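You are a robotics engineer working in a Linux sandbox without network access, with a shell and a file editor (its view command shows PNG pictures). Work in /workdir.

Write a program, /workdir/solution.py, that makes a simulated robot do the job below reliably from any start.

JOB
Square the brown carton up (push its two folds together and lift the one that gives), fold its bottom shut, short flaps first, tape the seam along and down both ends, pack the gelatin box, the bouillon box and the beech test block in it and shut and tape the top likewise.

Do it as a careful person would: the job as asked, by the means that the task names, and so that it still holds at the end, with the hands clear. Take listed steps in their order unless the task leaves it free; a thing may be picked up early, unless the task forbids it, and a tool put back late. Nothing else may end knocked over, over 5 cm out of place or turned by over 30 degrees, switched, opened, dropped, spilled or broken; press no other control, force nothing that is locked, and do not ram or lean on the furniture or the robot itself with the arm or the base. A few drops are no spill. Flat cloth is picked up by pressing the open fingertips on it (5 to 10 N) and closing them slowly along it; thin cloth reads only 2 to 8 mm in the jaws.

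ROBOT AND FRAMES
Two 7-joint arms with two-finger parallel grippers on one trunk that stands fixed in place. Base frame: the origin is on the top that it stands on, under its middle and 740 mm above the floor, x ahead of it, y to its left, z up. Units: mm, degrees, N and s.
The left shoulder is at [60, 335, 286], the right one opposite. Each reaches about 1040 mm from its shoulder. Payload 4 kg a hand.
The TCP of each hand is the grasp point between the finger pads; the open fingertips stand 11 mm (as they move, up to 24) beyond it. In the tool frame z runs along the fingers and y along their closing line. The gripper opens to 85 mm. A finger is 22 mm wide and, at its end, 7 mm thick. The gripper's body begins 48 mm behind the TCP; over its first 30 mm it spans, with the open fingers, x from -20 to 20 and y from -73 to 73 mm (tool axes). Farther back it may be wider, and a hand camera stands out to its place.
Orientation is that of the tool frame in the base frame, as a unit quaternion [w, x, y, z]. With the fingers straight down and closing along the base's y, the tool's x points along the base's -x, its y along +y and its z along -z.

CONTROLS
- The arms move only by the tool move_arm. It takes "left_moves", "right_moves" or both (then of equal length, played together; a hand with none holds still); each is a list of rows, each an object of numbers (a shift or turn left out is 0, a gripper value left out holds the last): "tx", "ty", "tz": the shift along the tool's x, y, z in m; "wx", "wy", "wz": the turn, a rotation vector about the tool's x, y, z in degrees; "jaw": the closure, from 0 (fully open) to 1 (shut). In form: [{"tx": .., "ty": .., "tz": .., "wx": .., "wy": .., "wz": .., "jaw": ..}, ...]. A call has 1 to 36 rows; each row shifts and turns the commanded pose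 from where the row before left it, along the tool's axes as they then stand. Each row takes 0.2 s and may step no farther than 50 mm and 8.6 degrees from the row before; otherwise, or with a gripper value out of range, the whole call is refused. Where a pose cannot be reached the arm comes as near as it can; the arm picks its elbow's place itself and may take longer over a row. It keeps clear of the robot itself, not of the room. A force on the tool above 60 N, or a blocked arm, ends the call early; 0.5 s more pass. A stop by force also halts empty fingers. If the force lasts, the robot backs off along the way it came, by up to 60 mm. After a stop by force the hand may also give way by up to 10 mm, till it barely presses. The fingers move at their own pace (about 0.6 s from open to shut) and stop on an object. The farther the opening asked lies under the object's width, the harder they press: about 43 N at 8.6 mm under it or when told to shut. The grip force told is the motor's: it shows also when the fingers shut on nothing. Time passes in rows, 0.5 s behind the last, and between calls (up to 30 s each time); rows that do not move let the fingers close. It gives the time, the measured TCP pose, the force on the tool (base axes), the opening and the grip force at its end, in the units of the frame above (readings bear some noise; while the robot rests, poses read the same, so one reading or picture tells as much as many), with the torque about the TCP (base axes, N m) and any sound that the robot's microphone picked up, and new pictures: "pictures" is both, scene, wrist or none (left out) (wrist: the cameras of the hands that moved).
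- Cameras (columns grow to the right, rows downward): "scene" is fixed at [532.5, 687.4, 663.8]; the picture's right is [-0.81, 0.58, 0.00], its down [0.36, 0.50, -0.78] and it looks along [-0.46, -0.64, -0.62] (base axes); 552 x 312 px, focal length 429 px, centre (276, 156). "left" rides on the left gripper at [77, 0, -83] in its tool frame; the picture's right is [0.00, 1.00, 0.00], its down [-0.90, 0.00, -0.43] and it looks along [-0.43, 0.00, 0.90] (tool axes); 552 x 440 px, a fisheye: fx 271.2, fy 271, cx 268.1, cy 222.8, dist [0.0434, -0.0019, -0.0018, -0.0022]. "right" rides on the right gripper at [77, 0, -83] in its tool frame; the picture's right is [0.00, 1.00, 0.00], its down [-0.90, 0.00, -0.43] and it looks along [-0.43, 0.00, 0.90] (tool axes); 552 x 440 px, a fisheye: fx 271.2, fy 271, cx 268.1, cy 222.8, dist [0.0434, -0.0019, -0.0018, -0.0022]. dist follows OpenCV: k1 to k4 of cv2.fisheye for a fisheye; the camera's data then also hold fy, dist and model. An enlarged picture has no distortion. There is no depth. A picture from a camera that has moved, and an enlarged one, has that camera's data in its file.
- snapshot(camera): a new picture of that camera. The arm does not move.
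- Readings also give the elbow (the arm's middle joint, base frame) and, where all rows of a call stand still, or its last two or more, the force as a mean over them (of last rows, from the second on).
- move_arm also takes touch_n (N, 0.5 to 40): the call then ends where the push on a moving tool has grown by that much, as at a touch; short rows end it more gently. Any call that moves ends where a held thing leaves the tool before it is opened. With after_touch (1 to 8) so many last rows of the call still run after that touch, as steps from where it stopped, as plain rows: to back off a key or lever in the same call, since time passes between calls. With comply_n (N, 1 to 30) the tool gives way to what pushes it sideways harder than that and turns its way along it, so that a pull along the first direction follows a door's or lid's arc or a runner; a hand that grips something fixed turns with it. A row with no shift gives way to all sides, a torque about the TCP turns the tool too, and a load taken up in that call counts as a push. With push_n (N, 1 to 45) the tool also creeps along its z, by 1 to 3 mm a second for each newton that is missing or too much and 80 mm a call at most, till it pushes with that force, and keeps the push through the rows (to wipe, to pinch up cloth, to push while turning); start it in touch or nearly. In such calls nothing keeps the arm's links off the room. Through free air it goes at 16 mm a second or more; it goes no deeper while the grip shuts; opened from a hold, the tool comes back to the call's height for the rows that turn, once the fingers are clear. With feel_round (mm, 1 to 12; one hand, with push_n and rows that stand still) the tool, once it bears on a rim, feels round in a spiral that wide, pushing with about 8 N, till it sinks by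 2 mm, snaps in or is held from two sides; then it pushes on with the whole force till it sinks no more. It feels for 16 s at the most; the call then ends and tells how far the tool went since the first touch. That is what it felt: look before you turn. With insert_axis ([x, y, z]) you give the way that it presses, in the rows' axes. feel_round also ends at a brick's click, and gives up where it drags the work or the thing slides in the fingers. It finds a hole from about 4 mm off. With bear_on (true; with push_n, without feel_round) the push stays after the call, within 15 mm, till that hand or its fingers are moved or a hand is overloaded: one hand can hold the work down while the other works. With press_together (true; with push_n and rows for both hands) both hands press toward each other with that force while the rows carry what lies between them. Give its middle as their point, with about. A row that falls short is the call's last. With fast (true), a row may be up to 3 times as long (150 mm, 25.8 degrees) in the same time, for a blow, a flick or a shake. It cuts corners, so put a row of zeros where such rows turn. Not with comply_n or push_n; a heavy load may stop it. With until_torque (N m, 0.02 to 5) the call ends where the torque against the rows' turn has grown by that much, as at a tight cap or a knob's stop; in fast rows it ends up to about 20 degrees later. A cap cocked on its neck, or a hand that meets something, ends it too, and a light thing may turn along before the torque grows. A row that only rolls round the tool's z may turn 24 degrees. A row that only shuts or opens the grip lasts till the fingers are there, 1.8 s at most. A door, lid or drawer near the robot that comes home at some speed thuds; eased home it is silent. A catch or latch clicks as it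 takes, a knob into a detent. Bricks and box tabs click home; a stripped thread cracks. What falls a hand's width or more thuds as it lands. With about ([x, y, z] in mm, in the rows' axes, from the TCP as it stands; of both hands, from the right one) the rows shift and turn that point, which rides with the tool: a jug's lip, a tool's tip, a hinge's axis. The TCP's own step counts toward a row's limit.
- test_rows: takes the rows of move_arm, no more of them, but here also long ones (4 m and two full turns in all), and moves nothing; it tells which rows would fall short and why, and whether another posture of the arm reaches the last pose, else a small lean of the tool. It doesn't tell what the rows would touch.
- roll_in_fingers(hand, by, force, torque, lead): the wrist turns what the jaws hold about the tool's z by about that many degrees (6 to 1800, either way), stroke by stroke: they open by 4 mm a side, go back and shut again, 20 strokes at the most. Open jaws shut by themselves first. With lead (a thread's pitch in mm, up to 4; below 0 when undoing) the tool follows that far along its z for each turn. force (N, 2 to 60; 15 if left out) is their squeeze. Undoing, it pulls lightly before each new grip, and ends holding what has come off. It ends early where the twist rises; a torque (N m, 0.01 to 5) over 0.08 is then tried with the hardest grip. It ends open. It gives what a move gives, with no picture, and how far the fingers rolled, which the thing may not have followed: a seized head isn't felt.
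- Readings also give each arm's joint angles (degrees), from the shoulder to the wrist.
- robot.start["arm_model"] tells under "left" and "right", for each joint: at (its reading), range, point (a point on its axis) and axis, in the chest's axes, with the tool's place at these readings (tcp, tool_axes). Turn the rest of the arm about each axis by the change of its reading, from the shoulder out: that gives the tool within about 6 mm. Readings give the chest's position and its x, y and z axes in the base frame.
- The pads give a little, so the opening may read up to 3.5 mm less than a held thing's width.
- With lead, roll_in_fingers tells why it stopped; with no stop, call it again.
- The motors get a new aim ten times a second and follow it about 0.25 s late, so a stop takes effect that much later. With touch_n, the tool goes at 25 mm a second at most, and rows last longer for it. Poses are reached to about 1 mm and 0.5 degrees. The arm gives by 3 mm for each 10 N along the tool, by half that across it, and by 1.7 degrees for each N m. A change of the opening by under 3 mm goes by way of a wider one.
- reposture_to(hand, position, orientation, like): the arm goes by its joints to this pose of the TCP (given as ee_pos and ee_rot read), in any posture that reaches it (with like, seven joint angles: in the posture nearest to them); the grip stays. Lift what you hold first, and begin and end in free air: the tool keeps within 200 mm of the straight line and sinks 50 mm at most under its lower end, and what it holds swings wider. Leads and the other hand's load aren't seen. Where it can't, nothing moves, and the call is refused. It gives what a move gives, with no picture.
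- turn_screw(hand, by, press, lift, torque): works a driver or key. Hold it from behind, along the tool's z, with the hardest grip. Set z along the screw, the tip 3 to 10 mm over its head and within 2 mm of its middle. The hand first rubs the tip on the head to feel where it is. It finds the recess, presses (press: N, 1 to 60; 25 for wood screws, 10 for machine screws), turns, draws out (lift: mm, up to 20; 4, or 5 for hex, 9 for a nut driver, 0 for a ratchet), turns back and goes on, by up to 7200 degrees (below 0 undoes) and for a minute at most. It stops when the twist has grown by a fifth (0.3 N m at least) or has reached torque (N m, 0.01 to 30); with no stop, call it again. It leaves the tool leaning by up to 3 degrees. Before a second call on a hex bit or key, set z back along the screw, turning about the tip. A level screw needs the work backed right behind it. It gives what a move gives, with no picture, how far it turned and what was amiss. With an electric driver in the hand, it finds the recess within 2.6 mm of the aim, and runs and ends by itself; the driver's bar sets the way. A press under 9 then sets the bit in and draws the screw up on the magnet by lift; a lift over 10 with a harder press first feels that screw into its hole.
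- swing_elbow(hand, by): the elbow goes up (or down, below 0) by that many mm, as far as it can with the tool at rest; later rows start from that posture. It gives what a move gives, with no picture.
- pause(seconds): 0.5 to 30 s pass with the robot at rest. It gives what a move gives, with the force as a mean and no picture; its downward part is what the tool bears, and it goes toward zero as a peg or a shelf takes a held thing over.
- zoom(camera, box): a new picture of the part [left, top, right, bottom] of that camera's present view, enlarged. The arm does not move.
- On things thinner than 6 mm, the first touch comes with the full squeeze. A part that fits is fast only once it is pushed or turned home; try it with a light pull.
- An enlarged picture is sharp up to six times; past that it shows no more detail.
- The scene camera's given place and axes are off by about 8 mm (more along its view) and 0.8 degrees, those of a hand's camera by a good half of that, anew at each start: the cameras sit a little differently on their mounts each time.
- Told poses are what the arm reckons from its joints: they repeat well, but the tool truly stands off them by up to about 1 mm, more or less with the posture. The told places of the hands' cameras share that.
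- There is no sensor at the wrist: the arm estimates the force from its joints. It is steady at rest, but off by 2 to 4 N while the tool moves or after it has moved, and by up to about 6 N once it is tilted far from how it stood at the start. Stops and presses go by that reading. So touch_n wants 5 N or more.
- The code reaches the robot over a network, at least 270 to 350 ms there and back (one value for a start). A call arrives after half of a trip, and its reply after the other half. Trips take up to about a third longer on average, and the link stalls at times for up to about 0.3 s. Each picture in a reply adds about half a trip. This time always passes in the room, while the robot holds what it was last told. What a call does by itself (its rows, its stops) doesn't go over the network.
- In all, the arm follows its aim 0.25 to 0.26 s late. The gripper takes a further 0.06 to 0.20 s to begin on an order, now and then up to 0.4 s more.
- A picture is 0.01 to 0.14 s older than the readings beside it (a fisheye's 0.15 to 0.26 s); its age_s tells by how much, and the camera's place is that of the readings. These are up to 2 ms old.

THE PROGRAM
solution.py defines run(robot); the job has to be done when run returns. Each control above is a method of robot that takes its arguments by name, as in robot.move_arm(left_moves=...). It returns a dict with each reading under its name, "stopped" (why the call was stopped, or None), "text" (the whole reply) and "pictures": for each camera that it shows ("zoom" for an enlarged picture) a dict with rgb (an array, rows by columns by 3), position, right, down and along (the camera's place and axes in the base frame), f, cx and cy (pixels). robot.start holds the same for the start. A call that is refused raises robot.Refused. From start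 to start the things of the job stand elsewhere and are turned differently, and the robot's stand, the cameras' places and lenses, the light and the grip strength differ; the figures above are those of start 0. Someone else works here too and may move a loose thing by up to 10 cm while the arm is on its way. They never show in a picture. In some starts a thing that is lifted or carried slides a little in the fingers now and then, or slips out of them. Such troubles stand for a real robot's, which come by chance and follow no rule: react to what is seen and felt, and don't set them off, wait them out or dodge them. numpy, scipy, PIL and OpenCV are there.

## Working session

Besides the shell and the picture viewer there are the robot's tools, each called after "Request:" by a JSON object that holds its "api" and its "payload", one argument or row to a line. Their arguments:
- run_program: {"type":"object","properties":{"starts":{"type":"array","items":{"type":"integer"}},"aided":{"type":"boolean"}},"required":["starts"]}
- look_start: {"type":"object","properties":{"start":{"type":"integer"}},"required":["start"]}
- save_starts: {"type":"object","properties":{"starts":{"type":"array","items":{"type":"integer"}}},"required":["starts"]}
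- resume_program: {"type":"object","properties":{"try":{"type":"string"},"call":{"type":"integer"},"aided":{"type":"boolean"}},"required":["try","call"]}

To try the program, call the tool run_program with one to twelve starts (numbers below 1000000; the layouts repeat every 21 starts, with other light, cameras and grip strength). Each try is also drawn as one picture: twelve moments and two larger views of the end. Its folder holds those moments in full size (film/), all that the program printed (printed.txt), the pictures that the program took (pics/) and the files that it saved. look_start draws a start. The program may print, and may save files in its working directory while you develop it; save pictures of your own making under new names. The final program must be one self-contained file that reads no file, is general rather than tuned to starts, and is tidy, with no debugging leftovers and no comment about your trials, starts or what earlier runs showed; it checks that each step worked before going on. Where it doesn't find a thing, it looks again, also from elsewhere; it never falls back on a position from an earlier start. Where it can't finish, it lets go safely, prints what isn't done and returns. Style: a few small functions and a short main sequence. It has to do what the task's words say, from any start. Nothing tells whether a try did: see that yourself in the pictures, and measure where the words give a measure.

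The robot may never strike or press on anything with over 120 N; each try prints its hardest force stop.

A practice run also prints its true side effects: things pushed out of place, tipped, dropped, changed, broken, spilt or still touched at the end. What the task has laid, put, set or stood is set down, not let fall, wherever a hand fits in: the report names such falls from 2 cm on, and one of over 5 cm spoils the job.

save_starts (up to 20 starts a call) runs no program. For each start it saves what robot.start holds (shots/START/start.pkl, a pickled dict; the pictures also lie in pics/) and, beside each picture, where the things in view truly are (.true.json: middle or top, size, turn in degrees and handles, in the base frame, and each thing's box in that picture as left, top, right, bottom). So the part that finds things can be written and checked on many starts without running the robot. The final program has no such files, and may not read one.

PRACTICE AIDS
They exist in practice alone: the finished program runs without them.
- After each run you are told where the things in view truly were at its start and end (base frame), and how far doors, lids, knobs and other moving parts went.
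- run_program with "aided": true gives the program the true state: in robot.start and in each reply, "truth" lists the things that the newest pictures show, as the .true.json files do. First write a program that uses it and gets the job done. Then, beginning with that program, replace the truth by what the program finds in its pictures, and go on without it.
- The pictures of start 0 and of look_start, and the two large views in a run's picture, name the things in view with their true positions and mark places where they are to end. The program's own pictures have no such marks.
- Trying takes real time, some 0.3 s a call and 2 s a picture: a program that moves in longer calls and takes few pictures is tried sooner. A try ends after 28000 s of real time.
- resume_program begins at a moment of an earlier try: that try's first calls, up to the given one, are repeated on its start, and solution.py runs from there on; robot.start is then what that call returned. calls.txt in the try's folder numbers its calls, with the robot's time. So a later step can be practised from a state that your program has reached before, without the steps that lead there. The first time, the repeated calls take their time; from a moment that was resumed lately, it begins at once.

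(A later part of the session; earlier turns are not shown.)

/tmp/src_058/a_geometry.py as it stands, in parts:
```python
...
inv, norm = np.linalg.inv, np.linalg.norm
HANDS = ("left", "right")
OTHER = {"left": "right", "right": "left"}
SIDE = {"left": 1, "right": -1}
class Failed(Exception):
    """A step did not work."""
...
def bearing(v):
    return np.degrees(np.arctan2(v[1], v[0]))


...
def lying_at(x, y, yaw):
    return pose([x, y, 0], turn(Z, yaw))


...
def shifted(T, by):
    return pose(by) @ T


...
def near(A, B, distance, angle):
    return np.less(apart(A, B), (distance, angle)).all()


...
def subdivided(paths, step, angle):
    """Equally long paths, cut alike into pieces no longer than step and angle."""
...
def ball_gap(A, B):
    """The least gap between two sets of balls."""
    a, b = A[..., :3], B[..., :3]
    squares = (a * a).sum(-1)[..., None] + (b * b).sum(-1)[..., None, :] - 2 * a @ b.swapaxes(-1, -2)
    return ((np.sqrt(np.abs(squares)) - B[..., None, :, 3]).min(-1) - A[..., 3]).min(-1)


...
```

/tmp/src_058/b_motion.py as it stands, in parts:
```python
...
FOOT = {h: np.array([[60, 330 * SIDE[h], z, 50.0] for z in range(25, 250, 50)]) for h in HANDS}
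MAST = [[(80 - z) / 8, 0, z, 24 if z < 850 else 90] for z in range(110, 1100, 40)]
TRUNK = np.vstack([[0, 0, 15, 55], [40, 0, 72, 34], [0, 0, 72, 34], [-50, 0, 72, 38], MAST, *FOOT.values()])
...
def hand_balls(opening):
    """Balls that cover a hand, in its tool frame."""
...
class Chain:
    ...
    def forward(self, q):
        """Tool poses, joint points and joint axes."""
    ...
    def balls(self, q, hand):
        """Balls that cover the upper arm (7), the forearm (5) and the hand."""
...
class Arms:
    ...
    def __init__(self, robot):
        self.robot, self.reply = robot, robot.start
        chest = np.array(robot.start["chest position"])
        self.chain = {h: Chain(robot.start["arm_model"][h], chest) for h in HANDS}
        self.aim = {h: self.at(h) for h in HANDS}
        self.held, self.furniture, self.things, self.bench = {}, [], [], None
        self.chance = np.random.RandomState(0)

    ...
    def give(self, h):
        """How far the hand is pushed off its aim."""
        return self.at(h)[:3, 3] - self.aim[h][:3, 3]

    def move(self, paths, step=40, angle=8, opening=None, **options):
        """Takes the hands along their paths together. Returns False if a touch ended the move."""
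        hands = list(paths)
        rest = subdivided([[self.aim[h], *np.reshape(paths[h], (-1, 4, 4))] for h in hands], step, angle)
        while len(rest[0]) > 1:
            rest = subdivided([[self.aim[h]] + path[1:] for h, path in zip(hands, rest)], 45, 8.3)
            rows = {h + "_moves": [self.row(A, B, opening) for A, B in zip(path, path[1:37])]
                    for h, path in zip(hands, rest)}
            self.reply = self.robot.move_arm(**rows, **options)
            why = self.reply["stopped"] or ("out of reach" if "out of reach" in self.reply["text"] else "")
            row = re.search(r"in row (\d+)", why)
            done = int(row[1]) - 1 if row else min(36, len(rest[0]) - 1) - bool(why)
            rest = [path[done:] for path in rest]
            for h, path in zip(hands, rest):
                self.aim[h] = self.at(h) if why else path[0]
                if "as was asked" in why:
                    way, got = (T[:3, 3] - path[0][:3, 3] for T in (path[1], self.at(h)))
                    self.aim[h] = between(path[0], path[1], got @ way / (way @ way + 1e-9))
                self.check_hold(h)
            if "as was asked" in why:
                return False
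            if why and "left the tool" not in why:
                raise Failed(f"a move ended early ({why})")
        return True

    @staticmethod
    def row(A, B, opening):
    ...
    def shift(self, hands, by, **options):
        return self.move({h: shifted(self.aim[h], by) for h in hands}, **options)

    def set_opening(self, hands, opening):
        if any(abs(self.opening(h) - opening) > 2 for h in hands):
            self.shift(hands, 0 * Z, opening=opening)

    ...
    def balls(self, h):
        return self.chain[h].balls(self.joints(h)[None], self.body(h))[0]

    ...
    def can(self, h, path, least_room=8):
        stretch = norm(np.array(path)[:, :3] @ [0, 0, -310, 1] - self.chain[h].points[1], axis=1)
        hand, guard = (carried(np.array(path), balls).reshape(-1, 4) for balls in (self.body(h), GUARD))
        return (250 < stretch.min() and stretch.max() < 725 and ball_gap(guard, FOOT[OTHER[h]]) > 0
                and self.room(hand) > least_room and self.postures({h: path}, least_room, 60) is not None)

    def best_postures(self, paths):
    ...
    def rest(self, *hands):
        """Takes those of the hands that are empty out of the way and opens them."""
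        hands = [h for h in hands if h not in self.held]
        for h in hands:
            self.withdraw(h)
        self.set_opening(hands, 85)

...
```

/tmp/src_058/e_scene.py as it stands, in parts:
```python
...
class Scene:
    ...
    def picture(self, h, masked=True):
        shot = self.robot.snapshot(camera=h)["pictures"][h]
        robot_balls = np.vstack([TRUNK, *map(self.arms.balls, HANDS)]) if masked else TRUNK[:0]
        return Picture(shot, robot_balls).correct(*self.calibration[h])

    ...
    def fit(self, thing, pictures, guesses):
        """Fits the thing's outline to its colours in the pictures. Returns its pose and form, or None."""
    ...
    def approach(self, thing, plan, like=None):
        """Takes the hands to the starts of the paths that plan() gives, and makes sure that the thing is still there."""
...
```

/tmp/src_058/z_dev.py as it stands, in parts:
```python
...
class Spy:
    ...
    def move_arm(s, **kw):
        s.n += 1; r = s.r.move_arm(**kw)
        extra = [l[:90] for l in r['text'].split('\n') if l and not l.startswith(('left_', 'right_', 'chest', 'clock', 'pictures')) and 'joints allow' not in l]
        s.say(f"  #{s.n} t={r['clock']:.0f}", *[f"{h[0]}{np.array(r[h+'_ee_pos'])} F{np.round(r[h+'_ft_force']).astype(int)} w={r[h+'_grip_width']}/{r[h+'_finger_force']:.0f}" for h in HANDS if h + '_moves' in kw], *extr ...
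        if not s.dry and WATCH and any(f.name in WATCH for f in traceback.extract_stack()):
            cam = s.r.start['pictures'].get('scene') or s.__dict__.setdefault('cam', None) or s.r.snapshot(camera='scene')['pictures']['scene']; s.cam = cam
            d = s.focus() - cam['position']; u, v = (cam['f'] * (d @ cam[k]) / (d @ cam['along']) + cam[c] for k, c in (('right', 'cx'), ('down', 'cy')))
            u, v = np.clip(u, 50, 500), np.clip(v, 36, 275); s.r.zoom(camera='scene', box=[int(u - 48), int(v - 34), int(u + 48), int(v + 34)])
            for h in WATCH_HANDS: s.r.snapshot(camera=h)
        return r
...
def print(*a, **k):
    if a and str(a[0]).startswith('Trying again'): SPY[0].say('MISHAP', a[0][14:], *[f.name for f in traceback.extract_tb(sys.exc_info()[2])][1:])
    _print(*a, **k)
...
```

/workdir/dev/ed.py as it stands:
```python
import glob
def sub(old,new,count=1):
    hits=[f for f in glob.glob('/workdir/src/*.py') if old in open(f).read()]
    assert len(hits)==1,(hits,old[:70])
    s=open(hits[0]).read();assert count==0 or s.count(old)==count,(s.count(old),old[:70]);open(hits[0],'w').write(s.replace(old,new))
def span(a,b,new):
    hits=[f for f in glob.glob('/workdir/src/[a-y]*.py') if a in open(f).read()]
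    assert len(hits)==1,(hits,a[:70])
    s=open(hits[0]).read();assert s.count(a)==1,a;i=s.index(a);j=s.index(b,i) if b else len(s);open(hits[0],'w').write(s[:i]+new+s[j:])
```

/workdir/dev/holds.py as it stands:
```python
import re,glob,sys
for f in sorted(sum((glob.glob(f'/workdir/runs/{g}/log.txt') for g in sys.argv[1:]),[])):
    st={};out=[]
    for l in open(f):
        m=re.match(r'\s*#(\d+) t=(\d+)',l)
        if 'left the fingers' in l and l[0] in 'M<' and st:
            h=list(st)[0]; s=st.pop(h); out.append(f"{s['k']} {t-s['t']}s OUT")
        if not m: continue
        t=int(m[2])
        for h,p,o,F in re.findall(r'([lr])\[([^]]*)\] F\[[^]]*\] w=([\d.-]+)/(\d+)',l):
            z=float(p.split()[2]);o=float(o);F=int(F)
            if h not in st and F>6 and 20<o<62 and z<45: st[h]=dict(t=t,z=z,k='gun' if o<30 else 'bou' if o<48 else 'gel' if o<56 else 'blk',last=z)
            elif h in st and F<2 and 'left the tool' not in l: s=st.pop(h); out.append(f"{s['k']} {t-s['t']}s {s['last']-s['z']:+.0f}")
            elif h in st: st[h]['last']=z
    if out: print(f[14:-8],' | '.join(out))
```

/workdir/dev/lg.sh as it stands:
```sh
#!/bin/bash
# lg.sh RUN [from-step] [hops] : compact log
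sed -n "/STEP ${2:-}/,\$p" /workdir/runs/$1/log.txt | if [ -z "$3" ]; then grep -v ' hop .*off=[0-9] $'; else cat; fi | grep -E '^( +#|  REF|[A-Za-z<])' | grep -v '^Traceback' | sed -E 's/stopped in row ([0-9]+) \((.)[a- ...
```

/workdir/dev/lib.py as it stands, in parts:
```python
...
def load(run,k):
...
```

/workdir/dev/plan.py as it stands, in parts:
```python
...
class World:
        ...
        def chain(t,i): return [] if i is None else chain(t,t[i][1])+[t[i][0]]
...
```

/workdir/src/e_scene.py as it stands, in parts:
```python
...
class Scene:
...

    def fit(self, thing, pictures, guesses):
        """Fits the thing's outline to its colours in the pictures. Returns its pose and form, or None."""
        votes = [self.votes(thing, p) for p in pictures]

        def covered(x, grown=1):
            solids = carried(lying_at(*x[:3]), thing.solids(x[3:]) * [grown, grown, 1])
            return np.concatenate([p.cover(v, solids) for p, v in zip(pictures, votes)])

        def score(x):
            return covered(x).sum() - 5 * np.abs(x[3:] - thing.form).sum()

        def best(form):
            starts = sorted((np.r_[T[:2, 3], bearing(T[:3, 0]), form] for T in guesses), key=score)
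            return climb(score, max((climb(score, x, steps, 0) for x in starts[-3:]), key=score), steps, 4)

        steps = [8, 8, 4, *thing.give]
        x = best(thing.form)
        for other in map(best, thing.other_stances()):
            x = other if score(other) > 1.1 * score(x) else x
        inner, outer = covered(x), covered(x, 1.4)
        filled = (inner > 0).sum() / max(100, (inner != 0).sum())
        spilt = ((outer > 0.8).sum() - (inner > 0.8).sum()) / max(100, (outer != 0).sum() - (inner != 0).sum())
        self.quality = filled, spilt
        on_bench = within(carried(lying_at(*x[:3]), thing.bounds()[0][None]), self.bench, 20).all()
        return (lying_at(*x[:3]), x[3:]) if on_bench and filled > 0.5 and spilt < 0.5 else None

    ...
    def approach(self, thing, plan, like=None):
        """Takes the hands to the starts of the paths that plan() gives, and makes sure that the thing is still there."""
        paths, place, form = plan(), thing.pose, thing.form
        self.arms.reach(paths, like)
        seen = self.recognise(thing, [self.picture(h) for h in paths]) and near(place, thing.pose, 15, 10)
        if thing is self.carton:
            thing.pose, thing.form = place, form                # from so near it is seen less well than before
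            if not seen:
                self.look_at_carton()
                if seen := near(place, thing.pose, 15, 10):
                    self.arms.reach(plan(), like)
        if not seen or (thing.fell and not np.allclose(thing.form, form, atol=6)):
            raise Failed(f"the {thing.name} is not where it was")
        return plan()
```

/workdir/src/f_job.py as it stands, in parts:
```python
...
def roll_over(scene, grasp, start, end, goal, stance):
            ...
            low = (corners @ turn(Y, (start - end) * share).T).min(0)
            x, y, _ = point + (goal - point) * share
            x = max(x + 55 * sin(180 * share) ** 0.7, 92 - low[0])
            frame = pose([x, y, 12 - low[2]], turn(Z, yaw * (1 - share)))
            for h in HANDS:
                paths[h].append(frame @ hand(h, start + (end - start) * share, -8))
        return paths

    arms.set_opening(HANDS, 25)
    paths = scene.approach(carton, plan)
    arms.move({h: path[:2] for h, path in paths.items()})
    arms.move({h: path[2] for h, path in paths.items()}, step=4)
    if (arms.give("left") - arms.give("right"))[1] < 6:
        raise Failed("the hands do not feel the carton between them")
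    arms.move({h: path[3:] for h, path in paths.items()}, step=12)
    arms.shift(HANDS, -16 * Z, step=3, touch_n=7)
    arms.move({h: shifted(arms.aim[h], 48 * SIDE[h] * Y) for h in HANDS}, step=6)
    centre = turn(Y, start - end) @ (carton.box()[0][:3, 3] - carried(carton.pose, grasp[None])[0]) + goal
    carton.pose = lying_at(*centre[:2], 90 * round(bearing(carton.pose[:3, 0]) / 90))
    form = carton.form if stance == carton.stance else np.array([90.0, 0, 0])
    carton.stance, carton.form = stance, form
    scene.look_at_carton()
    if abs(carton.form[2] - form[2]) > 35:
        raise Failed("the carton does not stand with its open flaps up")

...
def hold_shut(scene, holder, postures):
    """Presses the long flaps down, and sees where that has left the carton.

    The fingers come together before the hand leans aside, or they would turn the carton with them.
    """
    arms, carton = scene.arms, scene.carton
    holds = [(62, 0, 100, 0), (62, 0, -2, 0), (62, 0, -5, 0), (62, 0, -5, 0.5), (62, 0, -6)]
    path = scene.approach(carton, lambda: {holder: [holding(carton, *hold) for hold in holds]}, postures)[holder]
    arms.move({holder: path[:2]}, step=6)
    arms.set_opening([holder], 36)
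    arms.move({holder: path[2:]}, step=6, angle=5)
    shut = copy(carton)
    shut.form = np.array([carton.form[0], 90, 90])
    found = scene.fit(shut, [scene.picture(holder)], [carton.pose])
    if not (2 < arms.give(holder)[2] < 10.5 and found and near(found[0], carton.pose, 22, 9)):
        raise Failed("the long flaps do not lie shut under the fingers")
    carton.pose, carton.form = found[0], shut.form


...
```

```bash
cd /workdir; cat > /tmp/t.py <<'E'
exec(open('dev/lib.py').read())
sc=load('058_start58',7); a=sc.arms
def arr(s): return np.array([float(v) for v in s.split()])
rows=[];seen=set()
for f in sorted(glob.glob('runs/05[3678]*/log.txt')):
    last={}
    for l in open(f):
        m=re.search(r'hop ([lr])\[([^]]*)\] q=\[([^]]*)\] off=(\d+)(.*?)(\[([^]]*)\])?$',l.strip())
        k=re.search(r'REFUSED (\w+) \[([^]]*)\] \[([^]]*)\]',l)
        if m:
            h='left' if m[1]=='l' else 'right'; q=arr(m[3]); like=arr(m[7]) if m[7] else q; off=int(m[4])*('left the tool' not in l)
        elif k: h=k[1]; like=arr(k[3]); off=-1; q=last.get(h)
        else:
            for h,p in re.findall(r' ([lr])\[([^]]*)\] F',l):
                h='left' if h=='l' else 'right'
                if last.get(h) is not None and norm(a.chain[h].forward(last[h][None])[0][0,:3,3]-arr(p))>30: last.pop(h)
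            continue
        if last.get(h) is not None and last.get(OTHER[h]) is not None and (h,tuple(like//3),tuple(last[h]//6)) not in seen:
            seen.add((h,tuple(like//3),tuple(last[h]//6)))
            B=a.chain[h].balls(np.linspace(last[h],like,15),hand_balls(60)); O=a.chain[OTHER[h]].balls(last[OTHER[h]][None],hand_balls(60))[0]
            M=np.array(MAST)
            g=[ball_gap(B[:,3:],M[M[:,2]<850]),ball_gap(B[:,3:],M[M[:,2]>=850]),ball_gap(B[:,3:],O),ball_gap(B[:,11:],B[:,:4]),ball_gap(B[:,12:24],B[:,4:9])]
            rows.append((off,np.abs(last[h]-like).max(),[round(x.min()) for x in g],[round(x[-1]) for x in g],like.astype(int).tolist()))
        last[h]=q
for r in sorted(rows,key=lambda r:-r[0]):
    if r[0]>=20: print(*r)
print(len(rows))
for lo,hi in ((-99,20),(20,35),(35,50),(50,70),(70,100),(100,999)):
    print((lo,hi),[ (sum(r[0]>=20 for r in s),sum(r[0]<0 for r in s),len(s)) for k in range(4) for s in [[r for r in rows if lo<=r[2][k]<hi]]])
for lo,hi in ((0,20),(20,35),(35,50),(50,70),(70,100),(100,999)):
    s=[r for r in rows if lo<=r[1]<hi]; print('len',lo,hi,sum(r[0]>=20 for r in s),sum(r[0]>=40 for r in s),sum(r[0]<0 for r in s),len(s))
E
python3 /tmp/t.py
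```

```text
141 55.0 [67, 64, 60, 96, 174] [128, 312, 103, 96, 219] [-158, -104, 19, 142, -60, -71, 138]
126 84.0 [185, 71, 184, 171, 73] [306, 367, 333, 171, 73] [-170, -82, 18, 122, -8, -112, 19]
107 100.0 [31, 55, 88, 212, 245] [53, 55, 191, 212, 262] [30, -61, -24, 110, -20, 24, 146]
47 72.0 [52, 86, 313, 228, 256] [159, 147, 578, 243, 256] [100, -39, -17, 101, -56, 50, -58]
34 89.0 [216, 279, 32, 231, 143] [292, 297, 82, 273, 275] [-17, 15, -80, 91, -87, 26, -64]
32 56.0 [261, 339, 87, 230, 140] [337, 347, 128, 291, 259] [-26, 39, -99, 85, -38, 34, -94]
31 86.0 [221, 291, 39, 231, 143] [318, 325, 84, 273, 273] [-19, 18, -80, 91, -84, 30, -62]
29 85.0 [221, 290, 37, 231, 143] [311, 326, 77, 270, 274] [-20, 21, -84, 92, -82, 29, -60]
29 84.0 [323, 340, 407, 207, 182] [372, 482, 407, 311, 284] [-23, 38, -77, 78, -58, 5, -23]
29 43.0 [-17, 150, 112, 151, 198] [130, 264, 132, 151, 198] [-110, -60, -23, 127, -8, -82, 139]
28 31.0 [183, 217, 386, 288, 246] [193, 283, 386, 309, 282] [-123, -45, -36, 79, -56, 26, 8]
25 39.0 [376, 380, 141, 160, 225] [376, 380, 153, 160, 225] [-96, 63, -114, 124, -73, 54, 113]
23 18.0 [146, 238, 74, 149, 65] [146, 238, 74, 149, 65] [22, 49, -106, 82, 32, 115, -169]
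21 41.0 [216, 185, 57, 204, 118] [435, 519, 93, 271, 189] [84, -54, 42, 78, 19, 86, 4]
21 35.0 [10, 70, 108, 126, 189] [116, 70, 203, 126, 205] [-122, -77, -5, 134, -33, -78, 153]
21 50.0 [52, 57, 187, 211, 188] [101, 114, 314, 257, 188] [54, -48, -62, 89, 45, 86, 70]
20 32.0 [277, 254, 251, 116, 250] [277, 254, 251, 116, 278] [20, -1, 21, 137, 98, -23, -119]
20 52.0 [136, 197, 356, 121, 83] [136, 203, 356, 177, 164] [29, -62, -55, 97, 37, 96, 65]
2225
(-99, 20) [(2, 7, 41), (0, 0, 0), (0, 4, 22), (0, 0, 2)]
(20, 35) [(1, 14, 105), (0, 0, 2), (1, 15, 76), (0, 0, 15)]
(35, 50) [(0, 3, 122), (0, 0, 4), (2, 2, 86), (0, 2, 29)]
(50, 70) [(3, 6, 109), (3, 2, 11), (2, 0, 110), (0, 0, 38)]
(70, 100) [(0, 9, 105), (3, 0, 14), (3, 16, 148), (1, 2, 142)]
(100, 999) [(12, 13, 1743), (12, 50, 2194), (10, 15, 1783), (17, 48, 1999)]
len 0 20 1 0 26 287
len 20 35 2 0 9 235
len 35 50 4 0 5 389
len 50 70 4 1 5 427
len 70 100 6 2 5 545
len 100 999 1 1 2 342
```

```bash
cd /workdir; dev/lg.sh 058_start31 1 | sed -n 1,26p | cut -c1-150; grep -m2 -o 'row [0-9]*: the arm would meet.*' runs/058_start31/calls.txt runs/058_start31/printed.txt; echo; dev/lg.sh 058_start49 0 | grep -v ' #' | sed -n 1,16p | cut -c1-150 | sed -E 's/\[[0-9, ]+\] q=/q=/'
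```

```text
STEP 1 move the gelatin box out of the way: call 19 clock 66 real 120
 REFUSED left [-190. -42. 243.] [-23. -40. -106. 89. -46. 88. 59.] 
 REFUSED left [-90. 132. 226.] [-23. -29. -127. 104. -15. 89. 45.] 
 REFUSED left [-90. 132. 226.] [-23. -29. -127. 104. -15. 89. 45.] 
 REFUSED left [-58. 162. 234.] [-23. -26. -133. 108. -7. 89. 41.] 
 #24 t=105 l[-57.6 162. 233.8] F[-2 3 0] w=85.1/0
 REFUSED left [56. -154. 244.] [-43. -56. -96. 75. -33. 87. 81.] 
 REFUSED left [56. -154. 244.] [-43. -56. -96. 75. -33. 87. 81.] 
 #29 t=116 l[56.4 -154.2 243.5] F[-2 1 0] w=85.1/0
see gelatin box [31] q=[0.8, 0.0] at [100.5 -170.5] -153.0 [85. 54. 30.] ERR [-0.2 0.7] 0.0 true [85. 54. 30.]
 #32 t=124 l[100.4 -170.2 29.7] F[-2 1 0] w=85.1/0
 #33 t=126 l[100.4 -170.3 29.5] F[-2 2 0] w=58.4/0
 #34 t=128 l[100.4 -170.3 29.5] F[-2 2 0] w=54.7/0
 #35 t=130 l[100.3 -170.3 29.8] F[-3 2 1] w=52.4/4
 #36 t=131 l[100.2 -170.4 30.] F[-3 2 0] w=51.3/11
 #37 t=133 l[100.2 -169.9 140.3] F[-2 2 -3] w=51.3/11
 REFUSED left [16. -176. 140.] [-29. -48. -116. 109. -27. 27. 143.] 
 REFUSED left [16. -176. 140.] [-29. -48. -116. 109. -27. 27. 143.] 
 REFUSED left [29. -179. 135.] [-32. -51. -115. 104. -27. 34. 136.] 
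 #40 t=141 l[28.4 -178.1 134.7] F[-1 2 -2] w=51.3/11
 REFUSED left [16. -176. 140.] [-29. -48. -116. 109. -27. 27. 143.] 
 #41 t=142 l[28.7 -178.3 134.7] F[-2 2 -1] w=51.3/11 left hand out of reach, approached as far as the arm can: row 1 (row 1: the arm would meet
MISHAP a move ended early (out of reach). set_aside shift_item put_down reach travel <genexpr> glide glide glide feel move
 #42 t=144 r[349.8 -420.2 450.4] F[-2 -2 -1] w=85.1/0
 #47 t=156 l[100.4 -170.1 51.8] F[-2 2 -1] w=51.3/11
 #48 t=159 l[100.7 -170.4 29.9] F[-1 1 0] w=51.3/11 TOUCH l10

STEP 0 find the things: call 0 clock 0 real 0
see carton q=[0.97, 0.0] at [-10. 208.5] 135.0 [2. 0. 0.] ERR [-0.4 1.8] 0.0 true [2. 0. 0.]
see tape gun q=[0.75, -0.15] at [-247.6 505.] -126.8 [1.]
see gelatin box q=[0.89, 0.01] at [80. -137.] -147.0 [85. 54. 30.] ERR [-0.3 1.4] -1.0 true [85. 54. 30.]
see bouillon box q=[0.75, 0.0] at [189.5 40.] -65.5 [75. 46. 32.] ERR [2.9 -0.8] 0.5 true [75. 46. 32.]
see beech test block q=[0.85, 0.0] at [327. 55.] -132.2 [40. 60. 35.] ERR [0.9 2.1] -2.2 true [40. 60. 35.]
STEP 1 move the gelatin box out of the way: call 20 clock 67 real 119
see gelatin box q=[0.91, 0.01] at [78.5 -135.5] -146.5 [85. 54. 30.] ERR [0.1 -0.7] -0.5 true [85. 54. 30.]
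MISHAP the fingers missed the gelatin box. set_aside shift_item pick_up
see carton q=[0.97, 0.0] at [-10. 208.] 134.8 [2. 0. 0.] ERR [-0.7 2.1] -0.2 true [2. 0. 0.]
see carton q=[0.97, 0.0] at [-10. 208.] 134.8 [2. 0. 0.] ERR [-0.7 2.1] -0.2 true [2. 0. 0.]
see tape gun q=[0.75, -0.14] at [-248.1 505.] -126.3 [1.]
see gelatin box q=[0.86, 0.01] at [112.5 -49.] -146.5 [85. 54. 30.] ERR [1. 0.6] 0.5 true [85. 54. 30.]
see bouillon box q=[0.75, 0.0] at [189.5 40.5] -67.8 [75. 46. 32.] ERR [2.5 -0.6] -1.8 true [75. 46. 32.]
see beech test block q=[0.85, 0.0] at [327. 54.] -131.2 [40. 60. 35.] ERR [1.7 2.7] -1.2 true [40. 60. 35.]
MISHAP no arm can reach a free place for the gelatin box. recover set_aside shift_item first
```

```bash
cd /workdir; sed -i 's/extra = \[l\[:90\] for/extra = [re.sub(r"out of reach, approached as far as the arm can|; the commanded pose is now the measured one", "", l)[:160] for/' src/z_dev.py; cat runs/*/log.txt runs/*/printed.txt 2>/dev/null | grep -o 'would meet.*' | sort | uniq -c | sort -rn | head -5; python3 - <<'E'
s=open('/tmp/t.py').read()
s=s[:s.index('for r in sorted')].replace("rows.append((off,np.abs(last[h]-like).max(),[round(x.min()) for x in g],[round(x[-1]) for x in g],like.astype(int).tolist()))","rows.append((off,np.abs(last[h]-like).max(),h,like,B[-1],O))").replace('05[3678]*','0[45]*')
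s+='''
pickle.dump(rows,open('/tmp/rows.pkl','wb'))
def pairs(A,B):
    return norm(A[:,None,:3]-B[None,:,:3],axis=2)-A[:,None,3]-B[None,:,3]
done=set()
for off,L,h,q,B,O in rows:
    if off<0 and L<14 and (h,tuple(B[12,:3]//25)) not in done:
        done.add((h,tuple(B[12,:3]//25)));o=[]
        for name,A,C,i0 in (('T',B[3:],TRUNK,3),('O',B[3:],O,3),('S',B[11:],B[:4],11),('F',B[12:24],B[4:9],12)):
            P=pairs(A,C); i,j=np.unravel_index(P.argmin(),P.shape)
            if P.min()<75: o.append(f"{name}{i+i0}-{j if name!='T' else C[j,:3].round().astype(int).tolist()}:{P.min():.0f}")
        print(h[0],a.chain[h].forward(q[None])[0][0,:3,3].round().astype(int).tolist(),q.astype(int).tolist(),*o)
'''
exec(s)
E
```

```text
      6 would meet
      1 would meet the robot's body; short by 95.0 mm and 0.0 degrees; no clear posture reaches the last pose from here)
      1 would meet the robot's body; short by 75.0 mm and 0.0 degrees; no clear posture reaches the last pose from here)
      1 would meet the robot's body; short by 65.0 mm and 0.0 degrees; no clear posture reaches the last pose from here)
      1 would meet the robot's body; short by 52.0 mm and 0.0 degrees; no clear posture reaches the last pose from here)
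l [-236, -46, 703] [10, -4, -140, 59, 46, 79, -6] T18-[-99, 0, 870]:34
r [-33, 222, 144] [69, 64, -76, 74, 61, 85, 87] T22-[60, 330, 225]:32 O22-0:22
r [-24, 213, 143] [68, 62, -74, 77, 60, 83, 78] T22-[60, 330, 225]:38 O22-0:27
l [31, -178, 146] [67, 44, -46, 87, -146, -63, -31] T22-[60, -330, 225]:46 O11-3:10
l [-59, 163, 234] [-23, -26, -133, 108, -7, 89, 41] T26-[-49, 0, 470]:42
l [55, -158, 246] [-43, -56, -96, 75, -33, 87, 81] T8-[-59, 0, 550]:28 O18-1:38
l [33, -180, 135] [-32, -51, -115, 104, -27, 34, 136] T10-[-44, 0, 430]:25
l [25, -183, 139] [-31, -51, -114, 104, -29, 34, 137] T10-[-44, 0, 430]:27
l [50, -175, 128] [-33, -53, -114, 104, -28, 35, 134] T10-[-44, 0, 430]:23
r [385, 22, 310] [11, 49, -84, 70, 45, 100, 9] O19-13:0
```

```bash
cd /workdir; python3 - <<'E'
exec(open('dev/lib.py').read())
rows=pickle.load(open('/tmp/rows.pkl','rb')); M=np.array([[(80-z)/8,0,z,24] for z in range(110,850,5)])
out=set()
for off,L,h,q,B,O in rows:
    P=norm(B[3:,None,:3]-M[None,:,:3],axis=2)-B[3:,None,3]-24; i,j=np.unravel_index(P.argmin(),P.shape)
    if P.min()<45:
        d=B[3+i,:3]-M[j,:3]; out.add((int(abs(bearing(d))//20*20),int(P.min()//5*5),'R' if off<0 else '',int(i+3),int(M[j,2]//50*50)))
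for b in range(0,180,20): print(b,' '.join(f"{g}{r}(b{i},z{z})" for bb,g,r,i,z in sorted(out) if bb==b))
E
```

```text
0 10(b5,z400) 20(b9,z500) 25(b5,z400) 25(b7,z550) 30(b8,z500) 30(b9,z550) 30(b11,z650) 35(b7,z550) 35(b22,z200) 40(b9,z500) 40(b11,z550)
20 20(b9,z500) 25(b8,z550) 25(b19,z350) 30(b7,z550) 30(b12,z200) 30(b19,z350) 35(b11,z550) 35(b13,z150) 35(b15,z350) 35(b18,z300) 35(b19,z350) 35(b22,z200) 40(b8,z550) 40(b9,z500) 40(b9,z550) 40(b11,z550) 40(b12,z350) 40(b19,z400)
40 5(b22,z200) 10(b15,z350) 10(b22,z200) 15(b8,z450) 15(b11,z400) 15(b15,z350) 20(b7,z400) 20(b8,z500) 20(b11,z400) 20(b11,z550) 20(b15,z350) 25(b9,z450) 25(b10,z450) 25(b11,z600) 25(b15,z350) 25(b23,z250) 30(b8,z450) 30(b9,z400) 30(b10,z450) 30(b12,z500) 30(b15,z350) 30(b16,z100) 35(b6,z600) 35(b15,z450) 35(b15,z500) 35(b18,z150) 35(b23,z350) 40(b15,z350) 40(b15,z450) 40(b15,z500) 40(b18,z100) 40(b23,z450)
60 5(b7,z400) 5(b7,z450) 5(b9,z450) 5(b11,z400) 10(b9,z450) 10(b10,z450) 10(b23,z250) 15(b8,z450) 15(b10,z450) 20(b9,z450) 20(b10,z450) 20(b13,z150) 20(b22,z250) 25(b10,z450) 25(b11,z450) 25(b11,z500) 25(b15,z350) 25(b19,z250) 30(b11,z400) 30(b14,z200) 30(b19,z250) 30(b22,z250) 30(b23,z200) 35(b9,z450) 35(b11,z400) 35(b17,z300) 35(b23,z400) 40(b11,z350) 40(b17,z300) 40(b23,z200) 40(b23,z350)
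80 0(b9,z450) 5(b10,z450) 5(b11,z400) 10(b9,z450) 10(b11,z400) 10(b14,z200) 15(b10,z450) 20(b11,z450) 25(b11,z400) 30(b10,z350) 30(b11,z350) 30(b12,z100) 35(b16,z100) 40(b22,z200)
100 10(b23,z250) 15(b22,z200) 25(b19,z300) 35(b12,z100) 40(b14,z150)
120 20R(b11,z350) 25(b23,z250) 25R(b11,z400) 30(b14,z300) 35(b13,z200) 35(b14,z400) 40(b13,z150)
140 5R(b11,z400) 10R(b11,z400) 20R(b10,z400) 25(b8,z500) 30(b10,z400) 40(b8,z500) 40(b10,z400) 40R(b26,z450)
160 20R(b10,z400) 25R(b8,z500) 30(b22,z250) 30R(b10,z550) 30R(b26,z450) 35(b8,z550)
```

```bash
cd /workdir; python3 dev/holds.py '05[3678]*' | cut -c1-220; cat runs/05[3678]*/log.txt | grep 'see carton' | python3 -c "
import sys,re,numpy as np
R=[]
for l in sys.stdin:
    m=re.search(r'see carton \[([^]]*)\] ok=True q=\[(\S+), (\S+)\].*ERR \[([^]]*)\] (\S+)',l)
    if m: R.append((len(m[1].split()),float(m[2]),float(m[3]),np.hypot(*map(float,m[4].split())),abs(float(m[5]))))
R=np.array(R)
for n in (1,2,8):
    for good in (1,0):
        s=R[(R[:,0]==n)&(((R[:,3]<20)&(R[:,4]<10))==good)]
        if len(s): print(n,good,len(s),np.percentile(s[:,1],[0,2,10,50,100]),np.percentile(s[:,2],[0,50,90,98,100]))
"
```

```text
053_start0 gel 18s +0 | bou 21s -0 | blk 22s +0 | gun 98s +0 | gel 22s +7 | bou 25s +7 | blk 25s +4 | gun 101s -0
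053_start12 gel 14s +0 | bou 18s +4 | blk 21s +8 | gun 111s +17 | gel 22s +7 | bou 21s +11 | blk 27s +4 | gun 75s +6 | gun 103s +0
053_start2 gel 23s -0 | bou 2s OUT | bou 20s -0
053_start3 gel 18s +0 | bou 22s +0 | blk 18s -0 | gun 110s -0 | gel 21s +7 | bou 30s +7 | blk 25s +4 | gun 113s +0
056_start1 bou 19s +0
056_start12 gel 19s -0 | bou 18s -0 | blk 21s +0 | gun 30s OUT
056_start14 gel 14s -1 | bou 21s +0 | gun 102s +0 | gun 57s OUT
056_start2 gel 22s -0 | bou 24s OUT
057_start22 bou 22s +0 | blk 32s +1 | gun 108s +5 | gel 22s -0 | gel 25s +7 | bou 20s +8 | blk 28s +4 | gun 104s +1
057_start23 gel 23s -0 | bou 37s +0 | bou 37s +0
057_start25 gel 15s -0 | bou 20s +1 | blk 19s +0 | gun 111s +0 | gel 23s +8 | bou 23s +6 | blk 29s +4 | gun 112s +0
057_start26 gel 17s +0 | bou 16s -0 | blk 17s +0 | gun 113s +0 | gel 23s +7 | bou 24s +8 | blk 25s +6
057_start27 gel 18s -0 | bou 20s -0 | blk 17s -0 | gun 101s +1
057_start28 gel 16s -0 | bou 26s +0 | blk 19s -0 | blk 20s +0
057_start30 gel 24s +0 | bou 17s +0 | blk 16s +0
057_start33 gel 22s -0 | bou 18s +4 | blk 20s +0 | gun 3s OUT | gun 111s +8 | gel 22s +7 | bou 24s +6 | blk 27s +4
057_start35 gel 14s +0 | bou 17s -0 | gun 20s OUT
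057_start37 bou 5s OUT | bou 15s -0 | blk 5s OUT | blk 4s +0
057_start39 gel 13s -0 | blk 18s -0 | gun 123s +0 | gel 25s +7 | bou 24s +6 | blk 28s +4
057_start40 gel 16s +0 | bou 26s -0 | blk 18s +0 | gun 114s +0 | gel 26s +7 | bou 26s -0 | bou 24s +7 | blk 29s +4
058_start24 gel 23s -0 | bou 29s +0 | blk 19s +0 | gun 32s +0
058_start29 gel 22s +0 | bou 26s +0 | blk 23s +0 | gun 32s -0
058_start31 gel 29s -0 | gel 30s +0 | gel 30s +0 | gel 32s +0
058_start32 bou 15s +0 | blk 24s +0 | gun 111s -0
058_start34 gel 20s +0 | bou 19s +0 | blk 15s +0 | gun 136s +6
058_start36 gel 24s +0 | bou 26s -0 | blk 20s +0
058_start44 gel 27s -0 | bou 21s +0 | blk 13s +0 | gun 35s +2
058_start48 gel 22s -0 | bou 22s -0 | blk 19s +0 | gun 34s -0
058_start51 gel 25s +0 | bou 16s -0 | blk 19s +0 | gun 32s -0
058_start56 gel 17s -1 | bou 18s -0 | gun 142s +0 | gun 18s -0 | gun 18s -1 | gun 18s -1
058_start58 bou 17s +0 | blk 26s +0 | gun 33s -0
1 1 115 [0.85   0.8628 0.9    0.96   1.    ] [-0.32    0.      0.016   0.0472  0.06  ]
1 0 1 [0.88 0.88 0.88 0.88 0.88] [0.11 0.11 0.11 0.11 0.11]
2 1 357 [0.63   0.6812 0.87   0.95   0.99  ] [-0.96    0.      0.02    0.0876  0.14  ]
2 0 4 [0.75   0.7506 0.753  0.825  0.9   ] [-0.14  -0.025  0.09   0.09   0.09 ]
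8 1 182 [0.87 0.87 0.89 0.96 0.98] [-0.09  0.    0.01  0.02  0.04]
8 0 8 [0.8 0.8 0.8 0.8 0.8] [0.27 0.28 0.28 0.28 0.28]
```

```bash
cd /workdir; python3 - <<'E'
exec(open('dev/ed.py').read())
sub("MAST = [[(80 - z) / 8, 0, z, 24 if z < 850 else 90] for z in range(110, 1100, 40)]",
"""MAST = [[(80 - z) / 8 - back, 0, z, 24 if z < 850 else 160]
        for z in range(110, 1100, 40) for back in (0, 45) if z > 7 * back]""")
# places where the robot fell short are avoided
sub("self.held, self.furniture, self.things, self.bench = {}, [], [], None",
    "self.held, self.furniture, self.things, self.bench = {}, [], [], None\n        self.dead_ends = {h: [] for h in HANDS}                 # poses at which the robot went no further")
sub("""            if why and "left the tool" not in why:
                raise Failed(f"a move ended early ({why})")
        return True
""","""            if why and "left the tool" not in why:
                self.dead_ends[hands[0]] += [self.aim[hands[0]]] * (len(hands) == 1)
                raise Failed(f"a move ended early ({why})")
        return True
""")
sub("""        return (250 < stretch.min() and stretch.max() < 725 and ball_gap(guard, FOOT[OTHER[h]]) > 0
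""","""        return (250 < stretch.min() and stretch.max() < 725 and ball_gap(guard, FOOT[OTHER[h]]) > 0
                and not any(near(T, end, 30, 15) for end in self.dead_ends[h] for T in subdivided([path], 30, 15)[0])
""")
# rigid fit
sub('''    def fit(self, thing, pictures, guesses):''','''    def fit(self, thing, pictures, guesses, rigid=False):''')
sub("steps = [8, 8, 4, *thing.give]","steps = [8, 8, 4, *np.multiply(thing.give, not rigid)]")
sub("found = scene.fit(shut, [scene.picture(holder)], [carton.pose])","found = scene.fit(shut, [scene.picture(holder)], [carton.pose @ lying_at(0, 0, yaw) for yaw in (-10, 0, 10)], rigid=True)")
sub("""                if seen := near(place, thing.pose, 15, 10):
""","""                if seen := near(place, thing.pose, 15, 10):
                    self.arms.rest(*set(HANDS) - set(paths))
""")
# roll_over
span("    arms.set_opening(HANDS, 25)\n    paths = scene.approach(carton, plan)","    arms.move({h: shifted(arms.aim[h], 48 * SIDE[h] * Y)",
'''    def check_squeeze():
        if (arms.give("left") - arms.give("right"))[1] < 6:
            raise Failed("the hands do not feel the carton between them")

    arms.set_opening(HANDS, 21)
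    paths = scene.approach(carton, plan)
    arms.move({h: path[:2] for h, path in paths.items()})
    arms.move({h: path[2] for h, path in paths.items()}, step=4)
    check_squeeze()
    # The fingers keep opening a little, or the robot may take their give for a lost grip and stop squeezing.
    arms.move({h: path[3:] for h, path in paths.items()}, step=12, opening=24.3)
    check_squeeze()
    arms.shift(HANDS, -16 * Z, step=3, touch_n=7, opening=27.6)
''')
E
grep -n 'def move' -A3 src/b_motion.py | head -5; sed -n '/STEP 11/,/STEP 12/p' runs/057_start22/log.txt | grep -v hop | sed -E 's/ +/ /g' | cut -c1-170
```

```text
166:    def move(self, paths, step=40, angle=8, opening=None, **options):
167-        """Takes the hands along their paths together. Returns False if a touch ended the move."""
168-        hands = list(paths)
169-        rest = subdivided([[self.aim[h], *np.reshape(paths[h], (-1, 4, 4))] for h in hands], step, angle)
STEP 11 turn the carton over: call 239 clock 746 real 1206
 #240 t=749 l[382.5 -85.9 379. ] F[0 1 0] w=24.3/0 r[ 350. -419.9 379.3] F[0 1 1] w=24.8/0
see carton [249, 250] ok=True q=[0.95, 0.02] 0.4s at [234.5 -87. ] 2.7 [90. 90. 85.] ERR [2. 0.] 0.7 true form [90.6 90. 90.2]
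 #251 t=779 l[235.7 27.9 98. ] F[-3 0 -1] w=24.3/0 r[ 242.8 -199.3 97.8] F[ 4 -2 0] w=24.8/0
 #252 t=781 l[236.2 17.5 97.4] F[-3 24 1] w=25.3/4 r[ 242.9 -190. 97.2] F[ 3 -25 2] w=25.6/3
 #253 t=788 l[236.4 15.6 95.5] F[-1 22 -2] w=25.3/2 r[ 237.2 -191.9 96.1] F[ 5 -23 0] w=25.6/2
 #254 t=790 l[236.2 15.7 80.2] F[-3 21 0] w=25.3/2 r[ 237.1 -191.6 81.5] F[ 4 -24 2] w=25.3/3
 #255 t=793 l[235.3 56. 81.7] F[-2 -1 0] w=24.3/0 r[ 235.3 -231.3 81.6] F[ 4 -3 0] w=24.8/0
see carton [259, 263] ok=True q=[0.95, 0.0] 0.4s at [228. -88.] -1.0 [90. 0. 4.] ERR [-0.8 0. ] -1.0 true form [89.4 0. 1. ]
STEP 12 open the top wide: call 263 clock 818 real 1304
```

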